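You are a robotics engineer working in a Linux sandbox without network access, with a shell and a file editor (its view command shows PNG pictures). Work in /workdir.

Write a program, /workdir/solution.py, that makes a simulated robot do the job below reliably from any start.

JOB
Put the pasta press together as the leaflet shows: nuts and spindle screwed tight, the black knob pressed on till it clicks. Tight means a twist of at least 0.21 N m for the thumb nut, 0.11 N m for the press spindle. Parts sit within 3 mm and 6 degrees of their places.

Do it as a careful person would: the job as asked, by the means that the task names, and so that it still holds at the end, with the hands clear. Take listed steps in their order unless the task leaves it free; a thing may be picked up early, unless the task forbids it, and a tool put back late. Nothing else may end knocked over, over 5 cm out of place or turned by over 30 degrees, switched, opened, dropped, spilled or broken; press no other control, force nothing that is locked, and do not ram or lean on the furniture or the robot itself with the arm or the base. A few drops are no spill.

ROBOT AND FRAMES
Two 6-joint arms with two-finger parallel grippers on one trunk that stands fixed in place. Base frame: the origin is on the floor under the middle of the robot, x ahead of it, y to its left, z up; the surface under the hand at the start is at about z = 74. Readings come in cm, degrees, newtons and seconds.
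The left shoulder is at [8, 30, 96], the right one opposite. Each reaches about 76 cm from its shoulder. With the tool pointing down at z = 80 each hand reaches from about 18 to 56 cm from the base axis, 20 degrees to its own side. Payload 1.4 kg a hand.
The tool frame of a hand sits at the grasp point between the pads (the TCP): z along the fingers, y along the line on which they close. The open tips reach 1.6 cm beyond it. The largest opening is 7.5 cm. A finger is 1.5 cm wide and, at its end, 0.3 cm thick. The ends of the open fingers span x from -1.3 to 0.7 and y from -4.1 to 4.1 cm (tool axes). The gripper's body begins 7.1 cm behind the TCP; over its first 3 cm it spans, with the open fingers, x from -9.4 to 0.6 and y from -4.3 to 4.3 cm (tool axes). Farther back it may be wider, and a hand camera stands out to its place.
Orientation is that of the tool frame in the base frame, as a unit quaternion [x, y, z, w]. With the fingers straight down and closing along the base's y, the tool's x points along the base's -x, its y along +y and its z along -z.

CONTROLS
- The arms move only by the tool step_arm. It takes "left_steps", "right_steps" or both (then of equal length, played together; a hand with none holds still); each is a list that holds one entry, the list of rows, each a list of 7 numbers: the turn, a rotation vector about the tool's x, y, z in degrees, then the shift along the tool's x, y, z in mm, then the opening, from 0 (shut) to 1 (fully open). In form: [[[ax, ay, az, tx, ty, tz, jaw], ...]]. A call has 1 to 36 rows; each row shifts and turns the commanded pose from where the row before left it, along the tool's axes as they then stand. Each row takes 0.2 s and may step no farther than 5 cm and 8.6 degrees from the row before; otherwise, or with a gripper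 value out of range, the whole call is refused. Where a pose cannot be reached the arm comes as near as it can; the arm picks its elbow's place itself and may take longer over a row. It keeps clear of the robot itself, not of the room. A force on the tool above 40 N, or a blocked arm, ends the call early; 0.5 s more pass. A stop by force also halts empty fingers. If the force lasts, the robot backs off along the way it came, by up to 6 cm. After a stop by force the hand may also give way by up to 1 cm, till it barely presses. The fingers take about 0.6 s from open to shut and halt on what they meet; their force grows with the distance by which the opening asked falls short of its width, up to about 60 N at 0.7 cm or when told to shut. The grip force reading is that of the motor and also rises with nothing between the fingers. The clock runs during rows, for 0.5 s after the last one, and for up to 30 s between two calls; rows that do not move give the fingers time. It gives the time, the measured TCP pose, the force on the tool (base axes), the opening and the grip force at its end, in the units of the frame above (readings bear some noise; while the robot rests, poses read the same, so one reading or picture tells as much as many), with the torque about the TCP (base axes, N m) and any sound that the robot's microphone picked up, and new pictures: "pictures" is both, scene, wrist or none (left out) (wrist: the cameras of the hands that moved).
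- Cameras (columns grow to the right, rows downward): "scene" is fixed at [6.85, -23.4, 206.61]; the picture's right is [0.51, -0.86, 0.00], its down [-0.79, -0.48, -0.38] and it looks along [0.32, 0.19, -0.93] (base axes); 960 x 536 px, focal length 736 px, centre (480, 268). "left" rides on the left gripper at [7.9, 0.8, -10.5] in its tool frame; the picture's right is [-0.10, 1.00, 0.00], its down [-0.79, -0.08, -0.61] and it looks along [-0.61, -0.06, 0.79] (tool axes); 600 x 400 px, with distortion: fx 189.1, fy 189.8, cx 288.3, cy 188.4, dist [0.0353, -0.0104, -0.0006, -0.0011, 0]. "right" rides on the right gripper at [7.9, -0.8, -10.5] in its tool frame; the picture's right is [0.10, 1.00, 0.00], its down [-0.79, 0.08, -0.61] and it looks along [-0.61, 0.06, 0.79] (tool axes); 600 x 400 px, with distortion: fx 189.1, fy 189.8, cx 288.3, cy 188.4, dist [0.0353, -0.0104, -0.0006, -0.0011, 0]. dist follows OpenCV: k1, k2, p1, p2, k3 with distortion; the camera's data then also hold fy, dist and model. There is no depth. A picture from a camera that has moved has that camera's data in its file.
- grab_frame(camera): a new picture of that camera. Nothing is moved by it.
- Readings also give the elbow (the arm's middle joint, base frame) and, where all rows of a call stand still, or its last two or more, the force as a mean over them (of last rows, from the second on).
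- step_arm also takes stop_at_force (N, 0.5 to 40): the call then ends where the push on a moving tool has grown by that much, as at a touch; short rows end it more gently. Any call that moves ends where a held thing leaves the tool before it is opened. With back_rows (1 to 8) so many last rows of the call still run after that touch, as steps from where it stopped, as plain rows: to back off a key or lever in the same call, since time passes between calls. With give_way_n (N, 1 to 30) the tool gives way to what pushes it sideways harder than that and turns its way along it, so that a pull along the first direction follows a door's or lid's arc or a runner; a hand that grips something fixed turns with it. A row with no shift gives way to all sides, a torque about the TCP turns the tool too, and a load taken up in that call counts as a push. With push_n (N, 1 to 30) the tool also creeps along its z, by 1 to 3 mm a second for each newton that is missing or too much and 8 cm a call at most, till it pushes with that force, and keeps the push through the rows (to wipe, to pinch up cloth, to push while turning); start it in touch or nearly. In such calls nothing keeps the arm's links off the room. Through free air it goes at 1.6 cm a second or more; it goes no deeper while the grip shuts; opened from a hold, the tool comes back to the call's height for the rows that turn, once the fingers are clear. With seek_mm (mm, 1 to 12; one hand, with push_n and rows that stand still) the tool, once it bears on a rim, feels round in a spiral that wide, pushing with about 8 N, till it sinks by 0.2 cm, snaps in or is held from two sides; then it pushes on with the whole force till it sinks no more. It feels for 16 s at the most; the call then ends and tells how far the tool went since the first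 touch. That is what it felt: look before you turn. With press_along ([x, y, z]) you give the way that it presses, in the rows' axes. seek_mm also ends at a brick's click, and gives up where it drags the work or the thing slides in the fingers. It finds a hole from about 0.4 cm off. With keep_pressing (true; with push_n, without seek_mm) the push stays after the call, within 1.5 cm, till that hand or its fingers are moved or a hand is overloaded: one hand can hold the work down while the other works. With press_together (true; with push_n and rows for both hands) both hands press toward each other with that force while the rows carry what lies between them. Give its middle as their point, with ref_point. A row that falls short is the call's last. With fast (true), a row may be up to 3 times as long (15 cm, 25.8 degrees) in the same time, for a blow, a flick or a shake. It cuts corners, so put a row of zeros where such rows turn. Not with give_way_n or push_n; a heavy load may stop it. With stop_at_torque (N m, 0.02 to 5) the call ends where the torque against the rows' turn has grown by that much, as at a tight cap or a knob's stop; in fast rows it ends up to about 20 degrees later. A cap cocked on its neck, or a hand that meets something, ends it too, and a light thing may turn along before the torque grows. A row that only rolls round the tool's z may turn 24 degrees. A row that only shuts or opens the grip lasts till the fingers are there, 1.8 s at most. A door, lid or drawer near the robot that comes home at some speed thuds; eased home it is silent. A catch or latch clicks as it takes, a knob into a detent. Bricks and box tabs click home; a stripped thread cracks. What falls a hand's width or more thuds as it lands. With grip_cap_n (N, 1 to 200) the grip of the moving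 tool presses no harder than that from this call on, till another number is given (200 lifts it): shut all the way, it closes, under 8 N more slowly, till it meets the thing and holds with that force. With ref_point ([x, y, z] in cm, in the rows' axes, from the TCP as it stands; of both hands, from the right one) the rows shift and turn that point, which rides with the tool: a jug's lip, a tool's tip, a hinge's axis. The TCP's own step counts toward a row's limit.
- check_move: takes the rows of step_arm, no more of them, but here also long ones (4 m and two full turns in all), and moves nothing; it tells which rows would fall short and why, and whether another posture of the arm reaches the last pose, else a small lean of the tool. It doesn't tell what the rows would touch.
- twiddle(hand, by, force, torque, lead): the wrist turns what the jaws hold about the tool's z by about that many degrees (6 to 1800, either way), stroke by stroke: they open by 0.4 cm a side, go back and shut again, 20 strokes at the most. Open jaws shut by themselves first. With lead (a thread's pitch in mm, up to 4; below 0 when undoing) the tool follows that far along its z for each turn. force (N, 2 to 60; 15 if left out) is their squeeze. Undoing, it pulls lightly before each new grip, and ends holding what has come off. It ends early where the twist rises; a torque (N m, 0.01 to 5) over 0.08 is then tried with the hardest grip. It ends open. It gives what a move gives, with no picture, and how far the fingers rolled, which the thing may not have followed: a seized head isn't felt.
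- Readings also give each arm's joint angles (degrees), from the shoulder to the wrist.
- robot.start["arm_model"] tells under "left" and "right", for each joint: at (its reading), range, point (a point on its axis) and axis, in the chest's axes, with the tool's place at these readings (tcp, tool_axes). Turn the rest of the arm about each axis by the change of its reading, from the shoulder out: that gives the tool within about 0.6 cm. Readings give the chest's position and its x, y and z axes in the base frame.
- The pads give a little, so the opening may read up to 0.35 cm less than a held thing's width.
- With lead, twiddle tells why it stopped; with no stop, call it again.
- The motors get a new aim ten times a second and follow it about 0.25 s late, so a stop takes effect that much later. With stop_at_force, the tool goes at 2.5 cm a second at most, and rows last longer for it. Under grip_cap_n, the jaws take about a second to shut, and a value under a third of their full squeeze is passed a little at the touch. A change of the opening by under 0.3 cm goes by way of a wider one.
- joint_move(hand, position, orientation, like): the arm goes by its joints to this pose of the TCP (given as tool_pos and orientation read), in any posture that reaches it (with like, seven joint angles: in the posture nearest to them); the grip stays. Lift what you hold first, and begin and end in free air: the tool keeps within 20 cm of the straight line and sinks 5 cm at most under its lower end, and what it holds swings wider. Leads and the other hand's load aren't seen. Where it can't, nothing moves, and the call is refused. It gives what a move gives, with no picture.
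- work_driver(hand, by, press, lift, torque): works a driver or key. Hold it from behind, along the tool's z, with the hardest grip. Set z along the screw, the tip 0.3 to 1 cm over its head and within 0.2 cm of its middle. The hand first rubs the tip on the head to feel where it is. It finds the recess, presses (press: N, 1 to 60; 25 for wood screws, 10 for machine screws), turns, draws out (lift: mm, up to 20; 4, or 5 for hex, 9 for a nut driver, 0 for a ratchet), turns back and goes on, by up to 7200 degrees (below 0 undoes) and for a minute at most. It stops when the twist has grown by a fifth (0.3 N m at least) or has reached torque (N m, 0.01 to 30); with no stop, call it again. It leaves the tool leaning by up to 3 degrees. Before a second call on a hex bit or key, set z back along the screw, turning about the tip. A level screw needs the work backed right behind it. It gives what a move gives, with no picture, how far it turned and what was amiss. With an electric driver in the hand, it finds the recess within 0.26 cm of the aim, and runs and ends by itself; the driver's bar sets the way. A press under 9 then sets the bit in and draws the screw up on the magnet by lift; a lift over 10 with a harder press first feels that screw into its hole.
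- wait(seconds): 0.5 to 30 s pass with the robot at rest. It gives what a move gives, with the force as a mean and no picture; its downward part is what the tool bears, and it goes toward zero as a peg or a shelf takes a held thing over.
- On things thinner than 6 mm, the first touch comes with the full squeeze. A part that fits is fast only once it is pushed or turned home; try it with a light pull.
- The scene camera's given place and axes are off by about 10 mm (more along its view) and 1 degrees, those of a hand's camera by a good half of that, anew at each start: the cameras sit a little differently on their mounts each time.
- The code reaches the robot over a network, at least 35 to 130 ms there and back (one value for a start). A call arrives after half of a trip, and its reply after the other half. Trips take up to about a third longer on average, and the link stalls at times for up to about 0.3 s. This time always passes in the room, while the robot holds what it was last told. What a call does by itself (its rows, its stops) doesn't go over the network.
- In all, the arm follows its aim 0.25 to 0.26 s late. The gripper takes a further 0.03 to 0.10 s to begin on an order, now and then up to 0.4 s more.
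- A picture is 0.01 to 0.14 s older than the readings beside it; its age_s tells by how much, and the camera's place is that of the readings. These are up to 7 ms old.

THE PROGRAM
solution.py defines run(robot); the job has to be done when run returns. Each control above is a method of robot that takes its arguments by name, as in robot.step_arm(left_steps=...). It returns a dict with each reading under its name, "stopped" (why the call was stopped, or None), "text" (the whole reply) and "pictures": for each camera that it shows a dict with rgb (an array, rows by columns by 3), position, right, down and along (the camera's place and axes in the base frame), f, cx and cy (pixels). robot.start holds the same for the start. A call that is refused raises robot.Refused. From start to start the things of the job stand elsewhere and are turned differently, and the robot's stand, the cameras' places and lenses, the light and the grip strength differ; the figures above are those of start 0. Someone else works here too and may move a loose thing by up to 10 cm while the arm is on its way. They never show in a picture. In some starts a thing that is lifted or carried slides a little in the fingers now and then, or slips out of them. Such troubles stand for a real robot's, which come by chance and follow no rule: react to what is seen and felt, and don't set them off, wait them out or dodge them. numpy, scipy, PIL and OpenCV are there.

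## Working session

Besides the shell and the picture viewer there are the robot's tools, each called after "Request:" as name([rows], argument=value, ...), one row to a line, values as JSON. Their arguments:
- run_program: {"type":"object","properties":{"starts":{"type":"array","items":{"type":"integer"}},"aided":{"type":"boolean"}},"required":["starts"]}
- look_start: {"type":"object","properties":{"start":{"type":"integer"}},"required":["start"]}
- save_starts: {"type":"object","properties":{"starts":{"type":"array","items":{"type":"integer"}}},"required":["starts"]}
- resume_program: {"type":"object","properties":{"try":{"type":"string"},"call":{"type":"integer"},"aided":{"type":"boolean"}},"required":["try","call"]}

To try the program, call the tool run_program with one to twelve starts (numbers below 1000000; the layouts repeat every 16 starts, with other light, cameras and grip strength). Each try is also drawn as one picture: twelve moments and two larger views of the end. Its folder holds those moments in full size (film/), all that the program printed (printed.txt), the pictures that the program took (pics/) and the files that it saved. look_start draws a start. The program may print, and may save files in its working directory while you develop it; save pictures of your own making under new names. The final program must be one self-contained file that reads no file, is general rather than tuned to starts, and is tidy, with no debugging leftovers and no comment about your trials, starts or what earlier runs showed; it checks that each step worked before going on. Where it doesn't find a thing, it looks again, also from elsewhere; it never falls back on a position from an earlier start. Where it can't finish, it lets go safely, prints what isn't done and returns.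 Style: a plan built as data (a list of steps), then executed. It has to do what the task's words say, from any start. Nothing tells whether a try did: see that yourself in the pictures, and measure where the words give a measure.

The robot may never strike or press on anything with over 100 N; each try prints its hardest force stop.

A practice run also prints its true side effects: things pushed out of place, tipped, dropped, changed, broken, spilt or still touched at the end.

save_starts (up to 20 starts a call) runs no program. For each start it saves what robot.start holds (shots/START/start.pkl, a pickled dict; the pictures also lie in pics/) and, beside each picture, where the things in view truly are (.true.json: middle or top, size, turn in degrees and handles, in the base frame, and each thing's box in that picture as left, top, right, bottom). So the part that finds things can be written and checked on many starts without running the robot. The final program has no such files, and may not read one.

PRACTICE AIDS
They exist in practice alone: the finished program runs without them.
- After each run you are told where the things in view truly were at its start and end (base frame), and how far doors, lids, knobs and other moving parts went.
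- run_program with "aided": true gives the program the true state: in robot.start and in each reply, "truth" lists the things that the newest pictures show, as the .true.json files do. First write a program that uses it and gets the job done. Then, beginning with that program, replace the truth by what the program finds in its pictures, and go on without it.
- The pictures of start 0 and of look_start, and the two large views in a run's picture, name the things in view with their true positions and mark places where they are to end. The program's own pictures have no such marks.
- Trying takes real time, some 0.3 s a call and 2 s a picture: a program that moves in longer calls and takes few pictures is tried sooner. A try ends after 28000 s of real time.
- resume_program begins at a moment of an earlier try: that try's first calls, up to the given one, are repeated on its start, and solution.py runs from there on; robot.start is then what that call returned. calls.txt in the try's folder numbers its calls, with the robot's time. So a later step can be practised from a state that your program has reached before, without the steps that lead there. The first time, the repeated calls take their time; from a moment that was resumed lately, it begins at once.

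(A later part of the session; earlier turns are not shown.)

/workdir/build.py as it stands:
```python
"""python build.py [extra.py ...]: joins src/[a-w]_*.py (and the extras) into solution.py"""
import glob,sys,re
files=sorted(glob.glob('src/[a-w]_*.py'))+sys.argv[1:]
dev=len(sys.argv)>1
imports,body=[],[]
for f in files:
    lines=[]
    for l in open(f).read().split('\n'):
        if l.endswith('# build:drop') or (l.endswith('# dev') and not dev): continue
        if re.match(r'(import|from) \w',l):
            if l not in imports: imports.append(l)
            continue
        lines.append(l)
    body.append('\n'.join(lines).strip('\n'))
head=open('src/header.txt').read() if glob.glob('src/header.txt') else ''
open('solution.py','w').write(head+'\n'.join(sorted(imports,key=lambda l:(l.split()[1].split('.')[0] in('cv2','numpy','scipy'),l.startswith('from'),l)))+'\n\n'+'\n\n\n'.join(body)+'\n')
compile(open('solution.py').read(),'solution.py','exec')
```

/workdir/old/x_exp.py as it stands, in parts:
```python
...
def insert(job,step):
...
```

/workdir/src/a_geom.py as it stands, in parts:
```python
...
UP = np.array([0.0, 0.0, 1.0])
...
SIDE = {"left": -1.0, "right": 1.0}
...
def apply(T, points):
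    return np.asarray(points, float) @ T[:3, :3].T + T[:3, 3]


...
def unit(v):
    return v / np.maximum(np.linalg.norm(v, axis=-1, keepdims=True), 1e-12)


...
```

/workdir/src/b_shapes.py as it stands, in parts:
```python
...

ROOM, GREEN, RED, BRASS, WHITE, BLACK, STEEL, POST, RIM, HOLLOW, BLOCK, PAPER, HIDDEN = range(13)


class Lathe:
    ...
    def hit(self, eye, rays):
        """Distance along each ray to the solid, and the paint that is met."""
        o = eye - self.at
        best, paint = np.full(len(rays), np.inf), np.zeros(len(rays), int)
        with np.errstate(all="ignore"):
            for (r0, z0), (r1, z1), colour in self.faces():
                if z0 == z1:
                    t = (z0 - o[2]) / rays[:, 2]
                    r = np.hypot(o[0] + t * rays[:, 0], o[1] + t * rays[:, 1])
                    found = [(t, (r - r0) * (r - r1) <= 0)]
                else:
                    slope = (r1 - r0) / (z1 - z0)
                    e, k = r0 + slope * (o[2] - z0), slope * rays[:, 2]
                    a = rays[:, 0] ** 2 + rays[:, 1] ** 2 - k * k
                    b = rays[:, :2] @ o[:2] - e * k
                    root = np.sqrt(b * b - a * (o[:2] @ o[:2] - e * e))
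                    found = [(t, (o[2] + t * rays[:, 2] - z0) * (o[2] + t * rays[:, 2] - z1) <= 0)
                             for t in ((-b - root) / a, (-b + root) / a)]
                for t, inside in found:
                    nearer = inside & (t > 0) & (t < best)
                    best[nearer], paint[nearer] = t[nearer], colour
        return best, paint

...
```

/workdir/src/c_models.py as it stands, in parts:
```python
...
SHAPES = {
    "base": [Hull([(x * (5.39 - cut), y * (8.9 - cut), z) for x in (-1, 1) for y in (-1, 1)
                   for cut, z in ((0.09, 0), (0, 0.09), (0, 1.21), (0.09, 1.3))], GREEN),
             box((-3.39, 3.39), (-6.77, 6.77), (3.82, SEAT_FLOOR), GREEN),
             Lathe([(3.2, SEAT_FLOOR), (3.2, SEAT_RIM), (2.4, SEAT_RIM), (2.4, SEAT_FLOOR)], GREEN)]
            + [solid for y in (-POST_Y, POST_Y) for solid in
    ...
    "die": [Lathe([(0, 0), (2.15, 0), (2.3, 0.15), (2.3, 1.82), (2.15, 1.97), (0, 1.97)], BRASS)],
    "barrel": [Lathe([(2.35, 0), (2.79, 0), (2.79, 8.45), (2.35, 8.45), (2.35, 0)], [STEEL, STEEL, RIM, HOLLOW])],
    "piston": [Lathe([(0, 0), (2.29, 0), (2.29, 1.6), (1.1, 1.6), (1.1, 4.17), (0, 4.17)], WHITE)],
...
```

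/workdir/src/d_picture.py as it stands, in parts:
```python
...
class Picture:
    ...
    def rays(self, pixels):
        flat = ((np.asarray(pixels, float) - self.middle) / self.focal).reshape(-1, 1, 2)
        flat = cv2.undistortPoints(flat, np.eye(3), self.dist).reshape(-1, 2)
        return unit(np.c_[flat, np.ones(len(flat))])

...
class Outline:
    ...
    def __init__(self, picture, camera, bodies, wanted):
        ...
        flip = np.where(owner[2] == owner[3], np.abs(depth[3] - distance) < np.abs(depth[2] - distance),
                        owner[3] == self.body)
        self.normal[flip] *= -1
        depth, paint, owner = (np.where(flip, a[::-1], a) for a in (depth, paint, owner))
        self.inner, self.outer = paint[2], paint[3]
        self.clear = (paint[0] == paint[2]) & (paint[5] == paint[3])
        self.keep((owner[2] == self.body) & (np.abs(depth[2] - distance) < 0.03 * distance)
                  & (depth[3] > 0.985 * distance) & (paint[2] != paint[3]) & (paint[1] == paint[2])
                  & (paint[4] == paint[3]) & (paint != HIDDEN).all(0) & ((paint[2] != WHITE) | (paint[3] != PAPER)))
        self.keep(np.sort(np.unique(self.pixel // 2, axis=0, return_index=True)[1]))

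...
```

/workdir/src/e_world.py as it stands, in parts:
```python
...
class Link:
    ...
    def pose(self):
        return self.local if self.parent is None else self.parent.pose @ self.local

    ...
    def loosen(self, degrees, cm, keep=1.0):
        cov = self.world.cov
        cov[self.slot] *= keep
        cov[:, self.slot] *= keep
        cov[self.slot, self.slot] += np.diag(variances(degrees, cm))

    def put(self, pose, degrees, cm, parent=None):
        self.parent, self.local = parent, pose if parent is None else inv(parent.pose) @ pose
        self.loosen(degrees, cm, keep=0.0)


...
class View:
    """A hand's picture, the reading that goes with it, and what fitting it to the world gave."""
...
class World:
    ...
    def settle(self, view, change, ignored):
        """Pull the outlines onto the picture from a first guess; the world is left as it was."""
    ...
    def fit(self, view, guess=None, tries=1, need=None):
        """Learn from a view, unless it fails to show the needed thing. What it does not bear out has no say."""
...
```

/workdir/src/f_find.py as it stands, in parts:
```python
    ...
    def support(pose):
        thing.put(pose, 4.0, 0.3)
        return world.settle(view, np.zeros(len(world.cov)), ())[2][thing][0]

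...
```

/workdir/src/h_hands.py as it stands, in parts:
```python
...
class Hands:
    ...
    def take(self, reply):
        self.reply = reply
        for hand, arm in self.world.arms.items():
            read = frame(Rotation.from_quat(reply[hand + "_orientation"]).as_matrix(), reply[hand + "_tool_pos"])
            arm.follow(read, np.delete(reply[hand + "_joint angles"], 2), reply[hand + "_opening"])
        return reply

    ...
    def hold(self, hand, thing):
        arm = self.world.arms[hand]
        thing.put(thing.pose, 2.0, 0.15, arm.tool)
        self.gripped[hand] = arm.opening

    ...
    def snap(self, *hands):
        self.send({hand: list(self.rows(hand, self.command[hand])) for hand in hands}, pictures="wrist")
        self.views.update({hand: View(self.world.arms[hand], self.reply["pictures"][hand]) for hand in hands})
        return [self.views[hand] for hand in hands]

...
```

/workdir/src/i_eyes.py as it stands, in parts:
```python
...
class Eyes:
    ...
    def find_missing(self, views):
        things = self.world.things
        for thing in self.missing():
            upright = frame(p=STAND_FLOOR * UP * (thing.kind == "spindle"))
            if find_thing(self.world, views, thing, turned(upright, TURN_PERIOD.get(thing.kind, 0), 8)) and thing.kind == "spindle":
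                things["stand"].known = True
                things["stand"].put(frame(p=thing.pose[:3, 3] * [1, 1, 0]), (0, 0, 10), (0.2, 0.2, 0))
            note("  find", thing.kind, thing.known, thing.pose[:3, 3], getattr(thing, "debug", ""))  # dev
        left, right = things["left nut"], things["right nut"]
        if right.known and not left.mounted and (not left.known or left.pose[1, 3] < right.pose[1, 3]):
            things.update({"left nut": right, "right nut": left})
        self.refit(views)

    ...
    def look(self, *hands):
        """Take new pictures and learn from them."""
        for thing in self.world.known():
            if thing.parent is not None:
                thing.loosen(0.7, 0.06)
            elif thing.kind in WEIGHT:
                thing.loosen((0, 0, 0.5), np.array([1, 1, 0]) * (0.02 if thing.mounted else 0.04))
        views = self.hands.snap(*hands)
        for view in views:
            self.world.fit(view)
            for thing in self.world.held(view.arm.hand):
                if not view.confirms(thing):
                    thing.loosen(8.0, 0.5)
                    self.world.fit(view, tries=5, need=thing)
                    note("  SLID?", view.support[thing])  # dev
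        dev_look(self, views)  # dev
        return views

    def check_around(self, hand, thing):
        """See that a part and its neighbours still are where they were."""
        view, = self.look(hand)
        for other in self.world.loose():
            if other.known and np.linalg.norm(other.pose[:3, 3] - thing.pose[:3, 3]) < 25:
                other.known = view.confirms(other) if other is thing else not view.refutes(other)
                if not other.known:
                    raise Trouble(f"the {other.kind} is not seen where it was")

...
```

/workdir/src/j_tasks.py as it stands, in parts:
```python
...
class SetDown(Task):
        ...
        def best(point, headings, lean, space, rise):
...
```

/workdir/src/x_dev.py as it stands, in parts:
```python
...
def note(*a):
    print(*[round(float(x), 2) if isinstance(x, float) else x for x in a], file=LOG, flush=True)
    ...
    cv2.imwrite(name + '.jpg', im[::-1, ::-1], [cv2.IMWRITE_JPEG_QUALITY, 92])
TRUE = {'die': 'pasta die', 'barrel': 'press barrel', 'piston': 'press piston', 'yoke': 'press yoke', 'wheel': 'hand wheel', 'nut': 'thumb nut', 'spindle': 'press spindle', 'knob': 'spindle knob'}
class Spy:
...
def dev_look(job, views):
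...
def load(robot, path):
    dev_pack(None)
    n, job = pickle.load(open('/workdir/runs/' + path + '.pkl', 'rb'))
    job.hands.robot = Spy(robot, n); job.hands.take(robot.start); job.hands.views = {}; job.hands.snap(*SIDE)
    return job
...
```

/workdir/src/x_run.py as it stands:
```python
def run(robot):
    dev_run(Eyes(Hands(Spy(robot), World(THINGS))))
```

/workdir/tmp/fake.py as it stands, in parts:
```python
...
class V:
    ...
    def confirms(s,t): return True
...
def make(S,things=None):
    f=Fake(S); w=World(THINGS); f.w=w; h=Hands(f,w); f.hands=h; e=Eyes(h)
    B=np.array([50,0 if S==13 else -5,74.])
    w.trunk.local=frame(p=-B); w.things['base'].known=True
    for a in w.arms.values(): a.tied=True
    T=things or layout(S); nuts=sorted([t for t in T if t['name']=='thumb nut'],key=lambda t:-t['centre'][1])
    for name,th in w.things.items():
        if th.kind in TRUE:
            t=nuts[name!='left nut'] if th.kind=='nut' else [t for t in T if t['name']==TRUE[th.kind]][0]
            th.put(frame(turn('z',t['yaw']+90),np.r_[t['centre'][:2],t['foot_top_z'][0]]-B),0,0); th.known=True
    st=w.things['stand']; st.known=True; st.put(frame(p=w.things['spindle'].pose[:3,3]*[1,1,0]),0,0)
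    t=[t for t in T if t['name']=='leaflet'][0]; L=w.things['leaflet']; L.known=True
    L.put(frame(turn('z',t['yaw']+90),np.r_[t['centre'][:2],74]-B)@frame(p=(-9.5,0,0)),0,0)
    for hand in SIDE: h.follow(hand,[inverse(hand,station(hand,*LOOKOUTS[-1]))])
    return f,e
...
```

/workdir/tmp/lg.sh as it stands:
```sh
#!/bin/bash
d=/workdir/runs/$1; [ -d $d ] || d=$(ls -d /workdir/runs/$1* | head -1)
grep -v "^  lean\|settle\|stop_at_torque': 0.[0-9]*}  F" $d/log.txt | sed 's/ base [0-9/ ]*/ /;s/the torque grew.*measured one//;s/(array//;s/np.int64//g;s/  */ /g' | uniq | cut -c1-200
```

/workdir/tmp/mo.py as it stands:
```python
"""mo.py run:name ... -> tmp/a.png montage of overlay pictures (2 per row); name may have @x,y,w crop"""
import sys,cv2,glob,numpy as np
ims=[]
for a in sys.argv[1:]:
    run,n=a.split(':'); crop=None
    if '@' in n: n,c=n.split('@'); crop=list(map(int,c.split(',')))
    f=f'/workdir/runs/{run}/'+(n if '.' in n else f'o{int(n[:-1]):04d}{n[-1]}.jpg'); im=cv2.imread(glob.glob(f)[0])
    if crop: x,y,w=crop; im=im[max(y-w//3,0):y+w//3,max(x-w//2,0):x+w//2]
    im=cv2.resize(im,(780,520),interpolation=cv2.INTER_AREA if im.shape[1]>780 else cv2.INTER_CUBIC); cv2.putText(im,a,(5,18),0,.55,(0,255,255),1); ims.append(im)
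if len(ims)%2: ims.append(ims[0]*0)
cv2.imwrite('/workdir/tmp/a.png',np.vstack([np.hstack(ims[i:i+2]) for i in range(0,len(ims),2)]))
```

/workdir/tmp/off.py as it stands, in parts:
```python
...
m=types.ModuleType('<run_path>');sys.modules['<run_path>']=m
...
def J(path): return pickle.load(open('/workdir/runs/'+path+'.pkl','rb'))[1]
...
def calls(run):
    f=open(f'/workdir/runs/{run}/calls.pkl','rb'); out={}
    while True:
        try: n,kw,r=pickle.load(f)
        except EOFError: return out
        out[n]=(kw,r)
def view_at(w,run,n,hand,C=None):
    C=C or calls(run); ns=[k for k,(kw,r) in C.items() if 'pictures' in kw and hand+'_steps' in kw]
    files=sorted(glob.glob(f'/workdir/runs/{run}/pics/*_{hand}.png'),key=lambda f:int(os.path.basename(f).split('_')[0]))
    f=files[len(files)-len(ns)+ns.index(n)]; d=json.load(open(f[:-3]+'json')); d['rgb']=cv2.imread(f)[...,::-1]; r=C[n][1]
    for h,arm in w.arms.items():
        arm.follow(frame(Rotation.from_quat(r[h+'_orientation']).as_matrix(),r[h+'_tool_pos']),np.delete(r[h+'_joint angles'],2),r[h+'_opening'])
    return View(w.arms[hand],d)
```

```bash
cd /workdir && cat > tmp/t13.py <<'EOF'
exec(open('/workdir/tmp/off.py').read())
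C=calls('027_start13')
for n in range(100,108):
    kw,r=C[n]; print(n,r['time_s'],{k:len(v[0]) for k,v in kw.items() if 'steps' in k},r['left_tool_pos'],r['left_opening'],r['left_grip_force'],r['stopped'],'heard' in r['text'])
EOF
export OMP_NUM_THREADS=1; python tmp/t13.py;  tmp/lg.sh 027_start13 | head -12; tmp/lg.sh 027_start10 | grep -v enter | head -60
```

```text
100 252.7 {'left_steps': 17} [38.41, 11.46, 78.3] 4.23 0.0 None False
101 254.0 {'left_steps': 2} [38.38, 11.47, 78.26] 2.06 60.3 None False
102 255.8 {'left_steps': 6} [38.38, 11.64, 81.29] 2.06 60.5 None False
103 256.7 {'left_steps': 1} [38.39, 11.63, 81.29] 2.06 60.2 None False
104 260.0 {'right_steps': 7} [38.41, 11.63, 81.32] 2.06 60.2 None False
105 262.9 {'left_steps': 10} [46.12, -0.11, 94.76] 0.0 42.5 stopped in row 10 (left hand): the held thing left the tool; the commanded pose is now the measured one False
106 265.3 {'right_steps': 8} [46.09, -0.14, 94.76] 0.0 42.0 None False
107 271.0 {'left_steps': 23} [41.85, -0.13, 88.39] 0.2 0.2 None False
== 0 find the and the parts
 find yoke True [-16.54 -15.48 0. ] (0.44, [0.24, 0.17], ((137), (187)))
 find wheel True [ -5.39 -18.94 0. ] (0.64, [0.16, 0.16], ((227), (229)))
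 find die True [-2.97 15.16 0. ] (0.81, [0.27, 0.25], ((42), (49)))
 find piston True [-11.23 11.56 0. ] (0.7, [0.33, 0.31], ((32), (33)))
 find barrel True [-1.45 33.16 0. ] (0.53, [0.2, 0.19], ((99), (119)))
 find spindle True [ -1.52 -33.09 0.8 ] (0.29, [0.16, 0.15], ((62), (79)))
 find knob False [ 30.32 -28.81 0. ] 
 find nut True [ 3.67 -14.76 0. ] (0.77, [0.73, 0.06], ((36), (36)))
 find nut True [ 8.89 11.01 0. ] (0.73, [0.07], ((25), (30)))
SAVED s1 call 9 t 13.7
== 1 lay the die in the base
== 0 find the and the parts
 find yoke True [ -5.75 -20.83 -0. ] (0.57, [0.34, 0.22], ((166), (167)))
 find wheel True [ 7. -21.94 -0. ] (0.63, [0.15, 0.15], ((164), (175)))
 find die True [-9.38 14.27 0. ] (0.7, [0.29, 0.22], ((34), (43)))
 find piston True [-0.39 15.49 0. ] (0.78, [0.08, 0.06], ((43), (47)))
 find barrel True [ 6.14 29.02 0. ] (0.5, [0.25, 0.21], ((49), (59)))
 find spindle True [ -1.56 -33.03 0.8 ] (0.31, [0.17, 0.15], ((11), (20)))
 find knob True [ 7.56 22.86 0. ] (0.46, [0.0], ((24), (24)))
 find nut True [12.95 -7.63 0. ] (0.76, [0.74, 0.09], ((14), (14)))
 find nut True [ 6.11 14.48 0. ] (0.75, [0.08], ((26), (30)))
SAVED s1 call 9 t 12.8
== 1 lay the die in the base
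 grip 3.72 left 50 -30.35 0
 #13 look die [-9.35 14.27 -0. ] [ 0. -0.] 55/85 true [-9.3 14.2 0. ] 0 -124.0
 #15 look die [-9.36 14.27 -0. ] [ 0. -0.] 65/86 true [-9.3 14.2 0. ] 0 -124.0
 #17 look die [-9.35 14.26 -0. ] [ 0. -0.] 71/83 true [-9.3 14.2 0. ] 0 -124.0
 #19 look die [-9.34 14.27 -0. ] [ 0. -0.] 52/84 true [-9.3 14.2 0. ] 0 -124.0
 pick error [ 0.15 0.25 0.06 0.64 -0.77 -0.21]
 #23 look die [-9.21 14.16 3.16] [-1.8 0.7] 60/78 true [-9.1 14.1 3.2] 0 -124.0
 SLID? ((62), (73))
 #27 look die [ 0.26 -0.14 7.43] [-2.8 -0. ] 37/45 62/73 true [-0.3 0. 7.3] 9 -94.0
 #31 look die [-0.3 0.25 6.45] [-10.9 0. ] 18/41 45/76 true [-0.5 0.3 5.9] 16 -93.0
 #34 look die [-0.04 0.01 6.43] [-10.9 -0.1] 17/40 46/78 true [-0.2 0. 5.9] 16 -93.0
 SLID? ((28), (39))
 #36 look die [ 0.46 -0.12 5.56] [-11.7 -0.4] 16/27 28/39 true [-0.3 0. 4.9] 15 -93.0
 #37 look die [ 0.52 -0.11 5.58] [-11.7 -0.2] 10/32 11/12 true [-0.2 0. 4.9] 15 -93.0
 SLID? ((52), (68))
 #40 look die [-0.37 0.21 6.31] [-5.8 -0.2] 22/41 52/68 true [-0.6 0.2 5.9] 13 -93.0
 #42 look die [-0.12 0.03 6.46] [-11.2 0. ] 18/43 39/49 true [-0.3 0. 5.9] 17 -93.0
 #46 look die [ 0.1 -0.01 6.52] [-10.6 -0.2] 20/45 50/79 true [-0.1 0. 6. ] 16 -93.0
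 #50 look die [0.01 0.05 6.46] [-9.4 -0.2] 16/44 50/77 true [-0.2 0. 6. ] 15 -94.0
 SLID? ((29), (39))
 #52 look die [ 0.53 -0.12 5.6 ] [-3.6 -0.7] 12/28 29/39 true [-0.1 -0.1 5. ] 16 -94.0
 #53 look die [ 0.12 -0.06 5.38] [-6.9 -0.3] 14/29 24/39 true [-0.2 -0.1 4.9] 16 -94.0
 #55 look die [0.08 0.01 6.45] [-11. -0.1] 11/42 33/48 true [-0.3 0. 5.9] 19 -94.0
 #57 look die [-0.12 -0. 6.58] [-11.3 0. ] 20/45 34/46 true [-0.3 0. 6.1] 18 -94.0
 #61 look die [-0.02 0.04 6.52] [-10.9 0.4] 19/41 50/78 true [-0.2 0. 6. ] 16 -94.0
 SLID? ((19), (38))
 #63 look die [-0.05 0.01 5.37] [-9.6 -0.1] 7/31 19/38 true [-0.2 0. 4.9] 15 -94.0
 SLID? ((26), (36))
 #65 look die [ 0.58 -0.16 5.49] [-4.8 -0.1] 23/33 26/36 true [-0.1 -0.1 4.9] 16 -94.0
 #69 look die [-0. 0.05 4.9 ] [1.4 0.1] 14/35 33/46 true [0. 0.1 5. ] 0 -94.0
SAVED s2 call 69 t 208.2
== 2 stand the barrel over the die
 grip 3.02 left 55 -7.1 0
 #74 look barrel [ 6.2 28.96 -0. ] [0. 0.] 185/212 true [ 6.2 28.9 0. ] 0 -76.0
 #76 look barrel [ 6.18 28.95 -0. ] [0. 0.] 171/201 true [ 6.2 28.9 0. ] 0 -76.0
 #78 look barrel [ 6.14 28.98 0. ] [0. 0.] 165/176 true [ 6.2 28.9 0. ] 0 -76.0
 #80 look barrel [ 6.13 29. 0. ] [0. 0.] 171/175 true [ 6.2 28.9 0. ] 0 -76.0
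 pick error [-0.12 -0.14 -0.05 -0.01 -0.33 0.15]
 #84 look barrel [ 5.71 29.08 2.53] [ 0.3 -0.2] 163/179 true [ 5.8 28.9 2.4] 0 -76.0
 #88 look barrel [0.19 0.17 8.66] [-0.3 -0.6] 75/92 138/178 true [0.1 0.1 8.6] 1 -69.0
 #92 look barrel [-0.03 -0. 7.43] [-0.1 -0.2] 78/86 145/173 true [-0.1 0. 7.4] 0 -69.0
 #94 look barrel [-0.05 -0. 6.21] [-0.1 0. ] 75/84 133/172 true [-0.1 0. 6.2] 1 -69.0
 #96 look barrel [ 0.05 -0.02 5.71] [-0.2 0.5] 69/81 133/175 true [0. 0. 5.7] 1 -69.0
 #100 look barrel [ 0.06 -0.01 5.68] [ 0.5 -0.2] 64/78 121/165 true [0. 0. 5.7] 0 -70.0
SAVED s3 call 100 t 276.5
== 3 put the piston in the barrel
 grip 3.85 left 45 -24.01 0
 #105 look piston [-0.34 15.44 0. ] [-0. 0.] 101/105 true [-0.4 15.5 0. ] 0 -93.0
```

```bash
cd /workdir && python tmp/mo.py 027_start10:13l@620,520,360 027_start10:19l@620,450,360 027_start10:34l@620,450,360 027_start10:34r@450,400,300; ls runs/0{17,18,19,20,21,22,23,24,25,26}_start5/*.pkl | grep -v calls | tr '\n' ' ' | sed 's/runs\///g;s/_start5//g' | cut -c1-1500
```

```text
017/failed.pkl 017/leftnut_over.pkl 017/nut_on.pkl 017/v0165.pkl 017/v0167.pkl 017/v0169.pkl 017/v0171.pkl 017/v0173.pkl 017/v0179.pkl 017/v0183.pkl 017/v0187.pkl 017/v0189.pkl 017/v0191.pkl 017/v0193.pkl 017/v0195.pkl 017/v0199.pkl 017/v0203.pkl 017/v0207.pkl 017/v0211.pkl 017/v0215.pkl 017/v0219.pkl 017/v0223.pkl 017/v0227.pkl 017/v0231.pkl 017/v0235.pkl 017/v0239.pkl 017/v0243.pkl 017/v0247.pkl 017/v0251.pkl 017/v0255.pkl 018/end.pkl 018/v0260.pkl 018/v0264.pkl 018/v0268.pkl 018/v0272.pkl 018/v0276.pkl 018/v0280.pkl 018/v0284.pkl 018/v0288.pkl 018/v0292.pkl 018/v0296.pkl 018/v0300.pkl 018/v0304.pkl 018/v0308.pkl 018/v0312.pkl 018/v0316.pkl 018/v0320.pkl 018/v0324.pkl 018/v0328.pkl 018/v0332.pkl 018/v0336.pkl 018/v0340.pkl 018/v0344.pkl 018/v0348.pkl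 018/v0352.pkl 018/v0356.pkl 018/v0360.pkl 018/v0364.pkl 018/v0368.pkl 018/v0372.pkl 018/v0376.pkl 018/v0380.pkl 019/end.pkl 020/end.pkl 020/left_down.pkl 020/right_stop.pkl 020/rightnut_over.pkl 020/v0262.pkl 020/v0268.pkl 020/v0274.pkl 020/v0280.pkl 020/v0286.pkl 020/v0292.pkl 020/v0298.pkl 020/v0304.pkl 020/v0310.pkl 020/v0316.pkl 020/v0322.pkl 020/v0328.pkl 020/v0339.pkl 020/v0341.pkl 020/v0343.pkl 020/v0345.pkl 020/v0347.pkl 020/v0353.pkl 020/v0358.pkl 020/v0361.pkl 020/v0363.pkl 020/v0366.pkl 020/v0368.pkl 021/v0372.pkl 022/end.pkl 023/end.pkl 023/left_stop.pkl 023/nuts_done.pkl 023/right_stop.pkl 023/v0375.pkl 023/v0381.pkl 023/v0387.pkl 023/v0393.pkl 023/v0399.pkl 023/v0405.pkl 023/v0411.pkl 023/v0417.pkl 023/v0423.pkl 0
```

View /workdir/tmp/a.png

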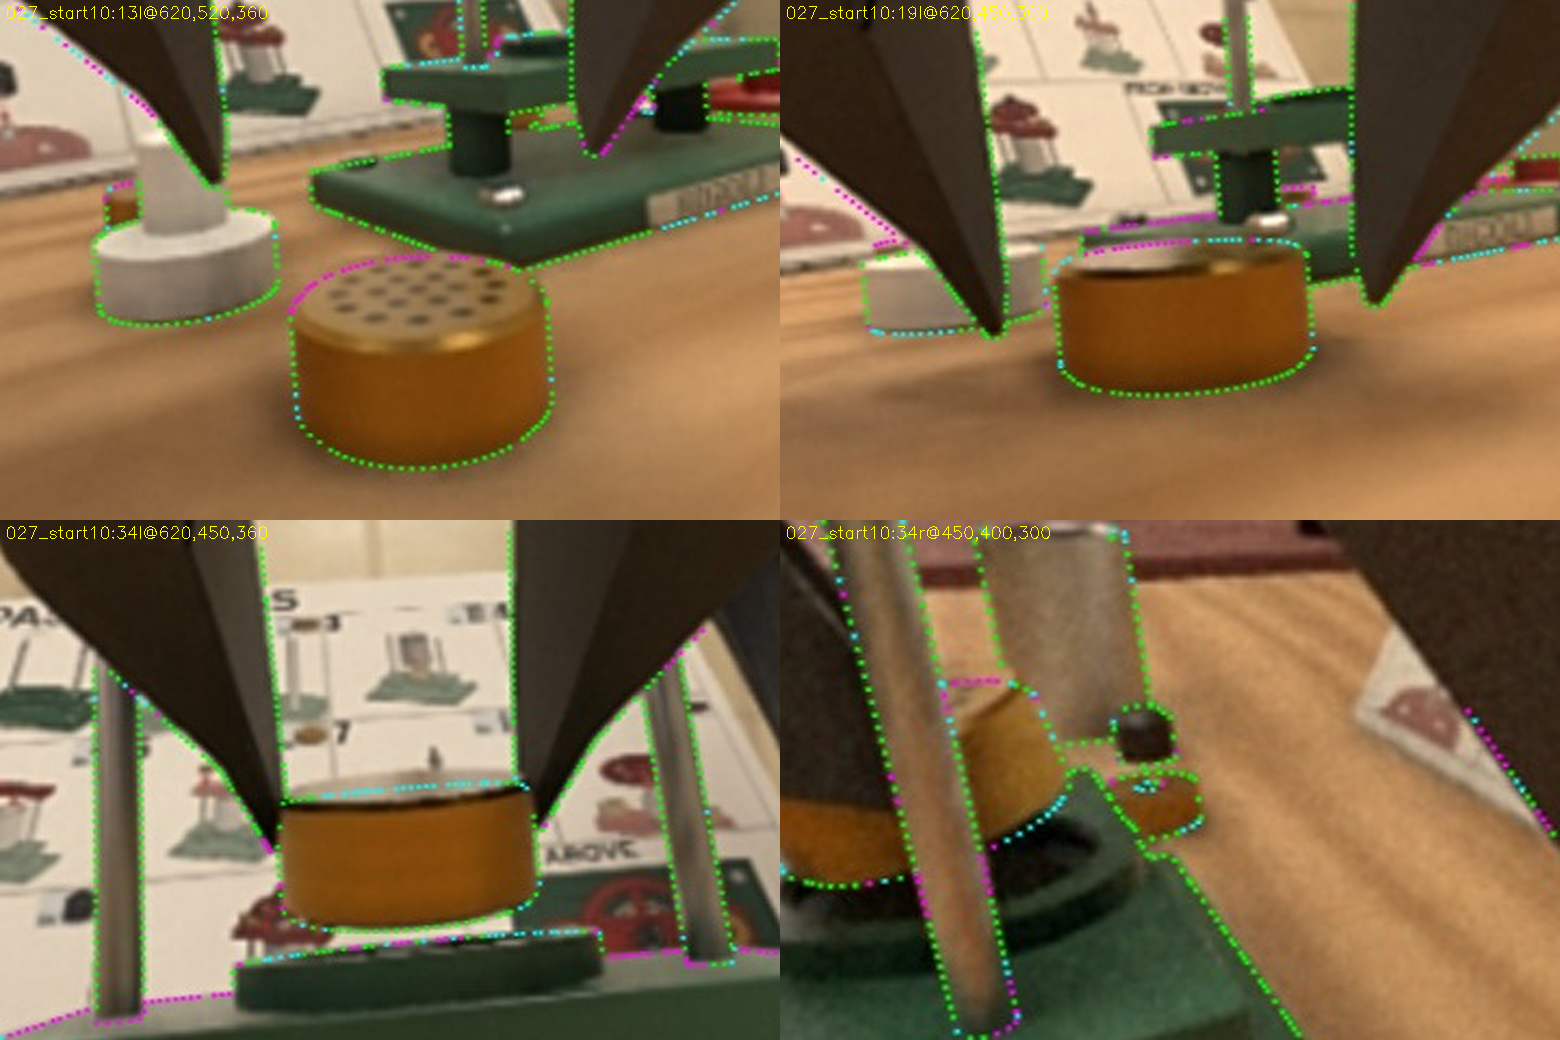

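```bash
cd /workdir && python - <<'EOF'
import sys; sys.path.insert(0,'tmp'); from sub import sub
sub('b_shapes.py','''                for t, inside in found:
                    nearer = inside & (t > 0) & (t < best)
                    best[nearer], paint[nearer] = t[nearer], colour
''','''                glares = (colour == BRASS) & (r1 < r0) & (rays[:, 2] > -GRAZING)
                for t, inside in found:
                    nearer = inside & (t > 0) & (t < best)
                    best[nearer], paint[nearer] = t[nearer], np.where(glares[nearer], RIM, colour)
''')
sub('b_shapes.py','''BLOCK, PAPER, HIDDEN = range(13)
''','''BORE, BLOCK, PAPER, HIDDEN = range(14)
GRAZING = 0.55  # Brass mirrors the room where the sine of the angle of sight is below this.
''')
sub('c_models.py','[STEEL, STEEL, RIM, HOLLOW]','[STEEL, STEEL, RIM, BORE]')
s=open('src/i_eyes.py').read()
a=s.index('        views = self.hands.snap(*hands)'); b=s.index('    def check_around(')
s=s[:a]+'''        views = self.hands.snap(*hands)
        for view in views:
            self.world.fit(view)
        for thing in sum(map(self.world.held, hands), []):
            if not any(view.confirms(thing) for view in views) and sum(view.support[thing][1] for view in views) >= 40:
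                note("  SLID?", [view.support[thing] for view in views])  # dev
                thing.loosen(7.0, 0.5)
                for view in views:
                    self.world.fit(view, tries=4, need=thing)
        dev_look(self, views)  # dev
        return views

'''+s[b:]
open('src/i_eyes.py','w').write(s)
EOF
python build.py src/x_dev.py src/x_run.py
cat > tmp/rp.py <<'EOF'
"""rp.py run sK part first last : replays the looks of a step"""
exec(open('/workdir/tmp/off.py').read())
run,sk,part,first,last=sys.argv[1:6]; first,last=int(first),int(last)
for a in sys.argv[6:]: exec(a)
C=calls(run); e=J(run+'/'+sk); w=e.world; th=w.things[part]; e.part=part
for t in w.things.values(): t.solids=SHAPES[t.kind]
class R: n=0
e.hands.robot=R; m.overlay=lambda *a:None
m.note=lambda *a:print(*[x for x in a if not isinstance(x,str) or x!='base'][:99])
for n in range(first,last+1):
    kw,r=C[n]; R.n=n; prev={h:w.arms[h].read for h in SIDE}; e.hands.take(r)
    for h in SIDE:
        if th.parent is None and r[h+'_grip_force']>20 and r[h+'_opening']>1: e.hands.hold(h,th); hand=h
        elif th.parent is w.arms[h].tool and r[h+'_grip_force']<5: th.put(th.pose,2,.15)
        elif th.parent is w.arms[h].tool and np.linalg.norm(prev[h][:3,3]-w.arms[h].read[:3,3])>6: th.loosen(3,.25)
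    if 'pictures' in kw:
        hs=[k[:-6] for k in kw if k.endswith('_steps')]
        e.hands.snap=lambda *hs:[view_at(w,run,n,h,C) for h in hs]
        e.look(*hs)
EOF
export OMP_NUM_THREADS=1; python tmp/rp.py 027_start10 s1 die 10 66;  python tmp/rp.py 027_start1 s1 die 10 54
```

```text
  #13 look die [-9.36 14.27  0.  ] [-0. -0.]  65/116 173/223 true [-9.3 14.2  0. ] 0 -124.0
  #15 look die [-9.35 14.27 -0.  ] [-0. -0.]  76/109 134/180 true [-9.3 14.2  0. ] 0 -124.0
  #17 look die [-9.33 14.25 -0.  ] [-0. -0.]  75/108 99/162 true [-9.3 14.2  0. ] 0 -124.0
  #19 look die [-9.32 14.24 -0.  ] [ 0. -0.]  56/105 88/145 true [-9.3 14.2  0. ] 0 -124.0
  #23 look die [-9.13 14.1   3.14] [-0.9  0.6]  96/103 149/198 true [-9.1 14.1  3.2] 0 -124.0
  #27 look die [-0.13 -0.07  7.76] [-10.9   1. ]  42/57 82/108 285/357 314/384 true [-0.3  0.   7.3] 9 -94.0
  #31 look die [-0.2   0.24  6.68] [-16.7  -0.1]  28/46 94/104 283/355 361/535 true [-0.5  0.3  5.9] 16 -93.0
  #34 look die [ 0.07 -0.01  6.61] [-15.6  -0.4]  32/48 93/106 280/354 351/526 true [-0.2  0.   5.9] 16 -93.0
  #36 look die [ 0.01 -0.04  5.61] [-14.9  -0.5]  22/35 58/71 302/368 380/530 true [-0.3  0.   4.9] 15 -93.0
  #37 look die [ 0.04 -0.05  5.61] [-14.8  -0.4]  21/35 57/70 301/364 380/527 true [-0.2  0.   4.9] 15 -93.0
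  #40 look die [-0.35  0.21  6.49] [-12.7  -0.3]  25/45 77/92 304/370 349/505 true [-0.6  0.2  5.9] 13 -93.0
  #42 look die [-0.02  0.01  6.66] [-16.9  -0.1]  28/47 95/108 301/371 345/498 true [-0.3  0.   5.9] 17 -93.0
  #46 look die [ 0.17 -0.03  6.72] [-15.9  -0.2]  31/49 93/105 306/373 360/524 true [-0.1  0.   6. ] 16 -93.0
  #50 look die [0.06 0.03 6.66] [-15.   0.]  28/48 93/106 303/371 342/527 true [-0.2  0.   6. ] 15 -94.0
  #52 look die [ 0.17 -0.07  5.66] [-15.3   0.3]  22/40 47/70 309/374 367/512 true [-0.1 -0.1  5. ] 16 -94.0
  #53 look die [ 0.15 -0.07  5.61] [-15.4   0.3]  24/38 52/71 310/372 370/509 true [-0.2 -0.1  4.9] 16 -94.0
  #55 look die [ 0.02 -0.    6.7 ] [-18.3   0.5]  31/46 98/104 294/365 384/529 true [-0.3  0.   5.9] 19 -94.0
  #57 look die [-0.05 -0.02  6.8 ] [-17.3   0.7]  35/47 98/107 299/371 343/465 true [-0.3  0.   6.1] 18 -94.0
  #61 look die [0.08 0.   6.7 ] [-16.1   0.7]  34/48 92/105 304/374 377/531 true [-0.2  0.   6. ] 16 -94.0
  #63 look die [ 0.13 -0.03  5.59] [-15.1   0.4]  21/36 51/69 315/378 366/511 true [-0.2  0.   4.9] 15 -94.0
  #65 look die [ 0.22 -0.1   5.61] [-15.4   0.4]  26/38 61/72 322/380 364/511 true [-0.1 -0.1  4.9] 16 -94.0
  #13 look die [-15.27   4.71   0.  ] [-0. -0.]  76/115 250/309 true [-15.3   4.7   0. ] 0 -82.0
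  #15 look die [-15.29   4.69  -0.  ] [-0. -0.]  62/109 197/265 true [-15.3   4.7   0. ] 0 -82.0
  #17 look die [-15.29   4.69  -0.  ] [-0. -0.]  55/111 117/200 true [-15.3   4.7   0. ] 0 -82.0
  #19 look die [-15.27   4.67  -0.  ] [-0. -0.]  57/102 121/197 true [-15.3   4.7   0. ] 0 -82.0
  #23 look die [-15.12   4.45   3.07] [-0.2  1.5]  72/102 161/232 true [-15.1   4.5   3.1] 0 -82.0
  #27 look die [-0.03  0.02  7.9 ] [-15.   -0.1]  39/62 89/109 308/380 308/414 true [-0.3  0.   7.1] 14 -36.0
  #31 look die [0.13 0.22 6.5 ] [-11.1   0.1]  42/52 89/101 309/374 378/569 true [-0.1  0.2  5.9] 11 -35.0
  #33 look die [-0.08  0.05  6.64] [-14.7   0. ]  39/50 91/105 321/381 372/529 true [-0.4  0.1  5.8] 15 -36.0
  #36 look die [ 0.01 -0.    6.57] [-13.    0.1]  39/52 92/108 317/382 378/575 true [-0.2  0.   5.8] 13 -36.0
  #38 look die [ 0.07 -0.19  5.66] [-12.9   0.7]  27/41 62/76 336/391 417/598 true [-0.2 -0.1  4.9] 13 -36.0
  #39 look die [ 0.08 -0.17  5.62] [-13.    0.7]  30/41 60/72 335/390 422/570 true [-0.2 -0.1  4.9] 13 -36.0
  #43 look die [0.2  0.21 6.6 ] [-13.3   0.3]  41/52 93/106 313/383 375/571 true [-0.1  0.2  5.9] 13 -36.0
  #45 look die [-0.13  0.09  6.68] [-14.6   0.7]  34/45 93/105 303/381 361/543 true [-0.4  0.1  5.9] 15 -36.0
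  #49 look die [0.03 0.01 6.46] [-13.2   0.8]  38/50 94/106 314/383 359/547 true [-0.2  0.   5.7] 14 -36.0
  #51 look die [ 0.01 -0.02  5.54] [-13.    0.2]  27/36 58/74 330/389 382/553 true [-0.3  0.   4.8] 13 -36.0
  #53 look die [0.34 0.04 5.63] [-18.6   1.3]  29/41 52/69 327/384 362/619 true [0.  0.1 4.6] 19 -36.0
```

```bash
cd /workdir && python - <<'EOF'
import sys; sys.path.insert(0,'tmp'); from sub import sub
sub('b_shapes.py','np.where(glares[nearer], RIM, colour)','np.where(glares[nearer], GLARE, colour)')
sub('b_shapes.py','BORE, BLOCK, PAPER, HIDDEN = range(14)','BORE, GLARE, BLOCK, PAPER, HIDDEN = range(15)')
sub('d_picture.py''','''((paint[2] != WHITE) | (paint[3] != PAPER)))''','''((paint[2] != WHITE) | (paint[3] != PAPER))
                  & ((paint[2] != GLARE) | (owner[3] == self.body)))''')
EOF
python build.py src/x_dev.py src/x_run.py
export OMP_NUM_THREADS=1; python tmp/rp.py 027_start10 s1 die 10 69 | awk 'NR<9||NR>19';  python tmp/rp.py 027_start1 s1 die 10 57
cat > tmp/t14.py <<'EOF'
exec(open('/workdir/tmp/off.py').read())
for f in sorted(glob.glob('/workdir/runs/017_start5/v0*.pkl'))[:16]+sorted(glob.glob('/workdir/runs/023_start5/v0*.pkl'))[::3]:
    out=[]
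    for g in (-9,0.55):
        m.GRAZING=g
        w,pics,truth=pickle.load(open(f,'rb'))
        for t in w.things.values(): t.solids=SHAPES[t.kind]
        th=w.things['left nut' if '017' in f else 'right nut']
        if th.pose[2,3]>1: th.loosen(2,0.1)
        res=[]
        for h,d in pics.items():
            v=View(w.arms[h],d); w.fit(v); res.append('%d/%d'%v.support[th])
        out+= [th.pose[:3,3],np.degrees(th.pose[:2,2]).round(0),*res,'|']
    t=min([t for t in truth if t['name']=='thumb nut'],key=lambda t:np.linalg.norm(np.subtract(t['centre'],[50,-5,74.8])-th.pose[:3,3]))
    print(f[-8:-4],*out,np.subtract(t['centre'],[50,-5,74.8]),t['tilt'])
EOF
python tmp/t14.py
```

```text
  #13 look die [-9.35 14.28 -0.  ] [-0.  0.]  46/77 171/223 true [-9.3 14.2  0. ] 0 -124.0
  #15 look die [-9.37 14.28 -0.  ] [-0.  0.]  49/78 135/179 true [-9.3 14.2  0. ] 0 -124.0
  #17 look die [-9.35 14.27  0.  ] [-0.  0.]  54/77 100/161 true [-9.3 14.2  0. ] 0 -124.0
  #19 look die [-9.33 14.25  0.  ] [-0.  0.]  54/76 89/145 true [-9.3 14.2  0. ] 0 -124.0
  #23 look die [-9.12 14.11  3.08] [ 0.1 -0.8]  63/74 151/199 true [-9.1 14.1  3.2] 0 -124.0
  #27 look die [-0.13 -0.04  7.81] [-12.   -0.2]  33/44 63/75 281/356 315/380 true [-0.3  0.   7.3] 9 -94.0
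  #31 look die [-0.2   0.24  6.73] [-18.6  -0.5]  22/38 62/75 281/352 364/535 true [-0.5  0.3  5.9] 16 -93.0
  #34 look die [ 0.05 -0.01  6.65] [-17.   -0.8]  25/41 66/74 285/357 353/526 true [-0.2  0.   5.9] 16 -93.0
  #63 look die [ 0.09 -0.04  5.67] [-13.1  -0.3]  16/28 31/37 316/378 369/511 true [-0.2  0.   4.9] 15 -94.0
  #65 look die [ 0.18 -0.1   5.67] [-12.7  -0.2]  18/30 32/36 321/378 362/510 true [-0.1 -0.1  4.9] 16 -94.0
  #69 look die [0.11 0.01 5.43] [-6.  -0.2]  20/37 25/46 310/377 291/385 true [0.  0.1 5. ] 0 -94.0
  #13 look die [-15.28   4.7   -0.  ] [-0. -0.]  51/79 255/308 true [-15.3   4.7   0. ] 0 -82.0
  #15 look die [-15.3    4.69  -0.  ] [-0. -0.]  50/79 194/264 true [-15.3   4.7   0. ] 0 -82.0
  #17 look die [-15.28   4.68  -0.  ] [-0. -0.]  54/80 117/202 true [-15.3   4.7   0. ] 0 -82.0
  #19 look die [-15.26   4.66  -0.  ] [-0. -0.]  54/76 120/198 true [-15.3   4.7   0. ] 0 -82.0
  SLID? [(np.int64(37), np.int64(70))]
  #23 look die [-15.13   4.4    2.96] [ 1.9 -1.8]  50/70 165/223 true [-15.1   4.5   3.1] 0 -82.0
  #27 look die [-0.05  0.02  7.83] [-13.2  -0.7]  38/47 64/76 309/379 308/419 true [-0.3  0.   7.1] 14 -36.0
  #31 look die [0.11 0.23 6.48] [-10.4  -0.1]  34/42 67/73 312/378 377/569 true [-0.1  0.2  5.9] 11 -35.0
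  #33 look die [-0.09  0.05  6.63] [-14.2  -0.1]  35/43 68/76 320/382 374/529 true [-0.4  0.1  5.8] 15 -36.0
  #36 look die [0.01 0.   6.56] [-12.7  -0. ]  30/40 67/75 314/380 377/574 true [-0.2  0.   5.8] 13 -36.0
  #38 look die [ 0.06 -0.17  5.67] [-12.2   0.5]  20/32 35/45 334/389 401/596 true [-0.2 -0.1  4.9] 13 -36.0
  #39 look die [ 0.06 -0.15  5.63] [-12.1   0.5]  22/31 34/45 338/393 396/589 true [-0.2 -0.1  4.9] 13 -36.0
  #43 look die [0.18 0.19 6.6 ] [-12.7   0.1]  35/44 71/78 311/380 361/566 true [-0.1  0.2  5.9] 13 -36.0
  #45 look die [-0.15  0.07  6.69] [-14.1   0.6]  35/42 70/77 305/381 392/558 true [-0.4  0.1  5.9] 15 -36.0
  #49 look die [0.   0.01 6.46] [-12.6   0.5]  31/40 69/78 318/388 368/556 true [-0.2  0.   5.7] 14 -36.0
  #51 look die [-0.02 -0.01  5.53] [-12.1   0.2]  21/28 31/42 335/394 406/555 true [-0.3  0.   4.8] 13 -36.0
  #53 look die [0.26 0.06 5.65] [-15.9   0.8]  21/30 33/40 333/392 379/614 true [0.  0.1 4.6] 19 -36.0
  #57 look die [ 0.35 -0.01  5.57] [-12.   -1.1]  28/42 40/48 326/396 398/536 true [0.2 0.  4.7] 12 -36.0
0165 [ 3.95 15.77  0.  ] [0. 0.] 63/68 | [ 3.95 15.77  0.  ] [0. 0.] 63/68 | [ 3.9 15.8  0. ] 0
0167 [ 3.95 15.79  0.  ] [0. 0.] 62/72 | [ 3.95 15.79  0.  ] [0. 0.] 38/49 | [ 3.9 15.8  0. ] 0
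0169 [ 4.   15.82  0.  ] [0. 0.] 69/70 | [ 4.   15.82  0.  ] [0. 0.] 44/64 | [ 3.9 15.8  0. ] 0
0171 [ 4.02 15.84  0.  ] [0. 0.] 77/78 | [ 4.02 15.84  0.  ] [0. 0.] 48/69 | [ 3.9 15.8  0. ] 0
0173 [ 4.03 15.83  0.  ] [0. 0.] 69/73 | [ 4.03 15.83  0.  ] [0. 0.] 48/67 | [ 3.9 15.8  0. ] 0
0179 [ 3.81 15.78  2.74] [ 1. -0.] 58/60 | [ 3.82 15.78  2.73] [ 1. -0.] 40/60 | [ 3.8 15.8  2.8] 1
0183 [ 0.04  5.3  19.02] [1. 0.] 20/30 54/61 | [ 0.04  5.29 18.99] [ 2. -0.] 25/30 41/62 | [ 0.   5.2 19. ] 0
0187 [ 0.04  5.28 18.09] [1. 0.] 24/26 52/59 | [ 0.05  5.29 18.09] [ 0. -0.] 21/23 35/60 | [ 0.   5.3 18.1] 1
0189 [ 0.03  5.21 18.16] [-0. -0.] 23/26 53/59 | [ 0.03  5.21 18.15] [ 0. -0.] 23/24 38/59 | [ 0.   5.2 18.1] 1
0191 [-0.01  5.25 16.86] [0. 0.] 26/26 54/58 | [-0.01  5.26 16.86] [ 0. -0.] 20/23 34/58 | [ 0.   5.2 16.9] 1
0193 [ 0.01  5.24 16.74] [1. 0.] 24/24 54/60 | [ 0.02  5.26 16.74] [ 1. -0.] 20/22 33/58 | [ 0.   5.2 16.7] 0
0195 [ 0.02  5.21 16.7 ] [ 1. -0.] 31/36 42/53 | [ 0.02  5.19 16.72] [0. 0.] 21/34 26/57 | [ 0.   5.2 16.7] 0
0199 [ 0.03  5.25 16.7 ] [1. 1.] 16/17 38/73 | [ 0.04  5.28 16.71] [-1. -1.] 12/18 53/64 | [ 0.   5.2 16.7] 0
0203 [-0.    5.19 16.67] [2. 1.] 27/33 31/49 | [-0.    5.25 16.67] [2. 0.] 21/33 25/51 | [ 0.   5.2 16.7] 0
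0207 [ 0.01  5.22 16.67] [1. 0.] 13/19 37/62 | [ 0.02  5.24 16.66] [-0. -0.] 12/18 55/64 | [ 0.   5.2 16.7] 0
0211 [ 0.01  5.2  16.64] [ 1. -0.] 28/35 36/48 | [ 0.01  5.21 16.66] [ 1. -1.] 21/34 30/54 | [ 0.   5.2 16.7] 0
0375 [ 0.03 -5.23 16.7 ] [0. 1.] 34/37 47/68 | [ 0.04 -5.19 16.68] [-1. -1.] 27/34 65/70 | [ 0.  -5.2 16.7] 0
0393 [-0.02 -5.21 16.61] [ 1. -1.] 39/44 40/66 | [-0.01 -5.24 16.57] [-1. -1.] 28/39 58/75 | [ 0.  -5.2 16.6] 0
0411 [ 0.02 -5.2  16.47] [ 0. -0.] 37/42 50/70 | [ 0.02 -5.23 16.43] [-1. -0.] 27/37 57/70 | [ 0.  -5.2 16.5] 0
0429 [ 0.01 -5.21 16.36] [ 0. -1.] 39/39 38/66 | [ 0.02 -5.23 16.36] [-0. -2.] 24/35 55/70 | [ 0.  -5.2 16.4] 0
0447 [ 0.02 -5.21 16.23] [ 0. -0.] 33/39 31/62 | [ 0.03 -5.23 16.21] [-1. -2.] 27/35 51/65 | [ 0.  -5.2 16.2] 0
0465 [ 0.01 -5.25 16.11] [0. 0.] 30/40 42/75 | [ 0.02 -5.23 16.07] [-1. -1.] 22/36 58/73 | [ 0.  -5.2 16.1] 0
0498 [ 0.08 -5.21 15.96] [ 0. -1.] 15/18 28/52 | [ 0.06 -5.22 15.97] [-1.  0.] 13/17 41/47 | [ 0.  -5.2 16. ] 0
0512 [-0.02 -5.21 16.06] [-1.  1.] 41/83 | [-0.07 -5.19 16.08] [-3.  1.] 60/77 | [ 0.  -5.2 16. ] 0
0572 [-0.06 -5.25 16.01] [2. 1.] 49/54 | [-0.06 -5.25 16.06] [ 1. -0.] 34/55 | [ 0.  -5.2 16. ] 0
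```

```bash
cd /workdir && cat > tmp/t14.py <<'EOF'
exec(open('/workdir/tmp/off.py').read())
rows=[]
for f in sorted(glob.glob('/workdir/runs/017_start5/v0*.pkl'))[:16]+sorted(glob.glob('/workdir/runs/023_start5/v0*.pkl'))[::3]+sorted(glob.glob('/workdir/runs/020_start5/v03[3-6]*.pkl'))+sorted(glob.glob('/workdir/runs/016_start*/v00[0-4]*.pkl')):
    m.GRAZING=-9
    w,pics,truth=pickle.load(open(f,'rb'))
    for t in w.things.values(): t.solids=SHAPES[t.kind]
    th=w.things['die' if '016' in f[:20] else 'left nut' if '017' in f[:20] else 'right nut']
    for h,d in pics.items():
        v=View(w.arms[h],d); r,z=(2.0,1.97) if th.kind=='die' else (1.0,1.6)
        top=apply(th.pose,z*UP); el=unit(v.camera[:3,3]-top)@th.pose[:3,2]; res=[]
        for g in (-9,0.9):
            m.GRAZING=g; s=w.settle(v,np.zeros(len(w.cov)),())[2][th]; res.append(s[0]/max(s[1],1))
        if s[1]>15: rows.append((th.kind,el,*res))
for k in ('die','nut'):
    R=np.array([r[1:] for r in rows if r[0]==k])
    for lo in np.arange(-0.1,0.7,0.05):
        s=R[(R[:,0]>=lo)&(R[:,0]<lo+.05)]
        if len(s): print(k,round(lo,2),len(s),s[:,1:].mean(0))
EOF
export OMP_NUM_THREADS=1; python tmp/t14.py
```

```text
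Traceback (most recent call last):
  File "/workdir/tmp/t14.py", line 17, in <module>
    s=R[(R[:,0]>=lo)&(R[:,0]<lo+.05)]
         ~^^^^^
IndexError: too many indices for array: array is 1-dimensional, but 2 were indexed
```

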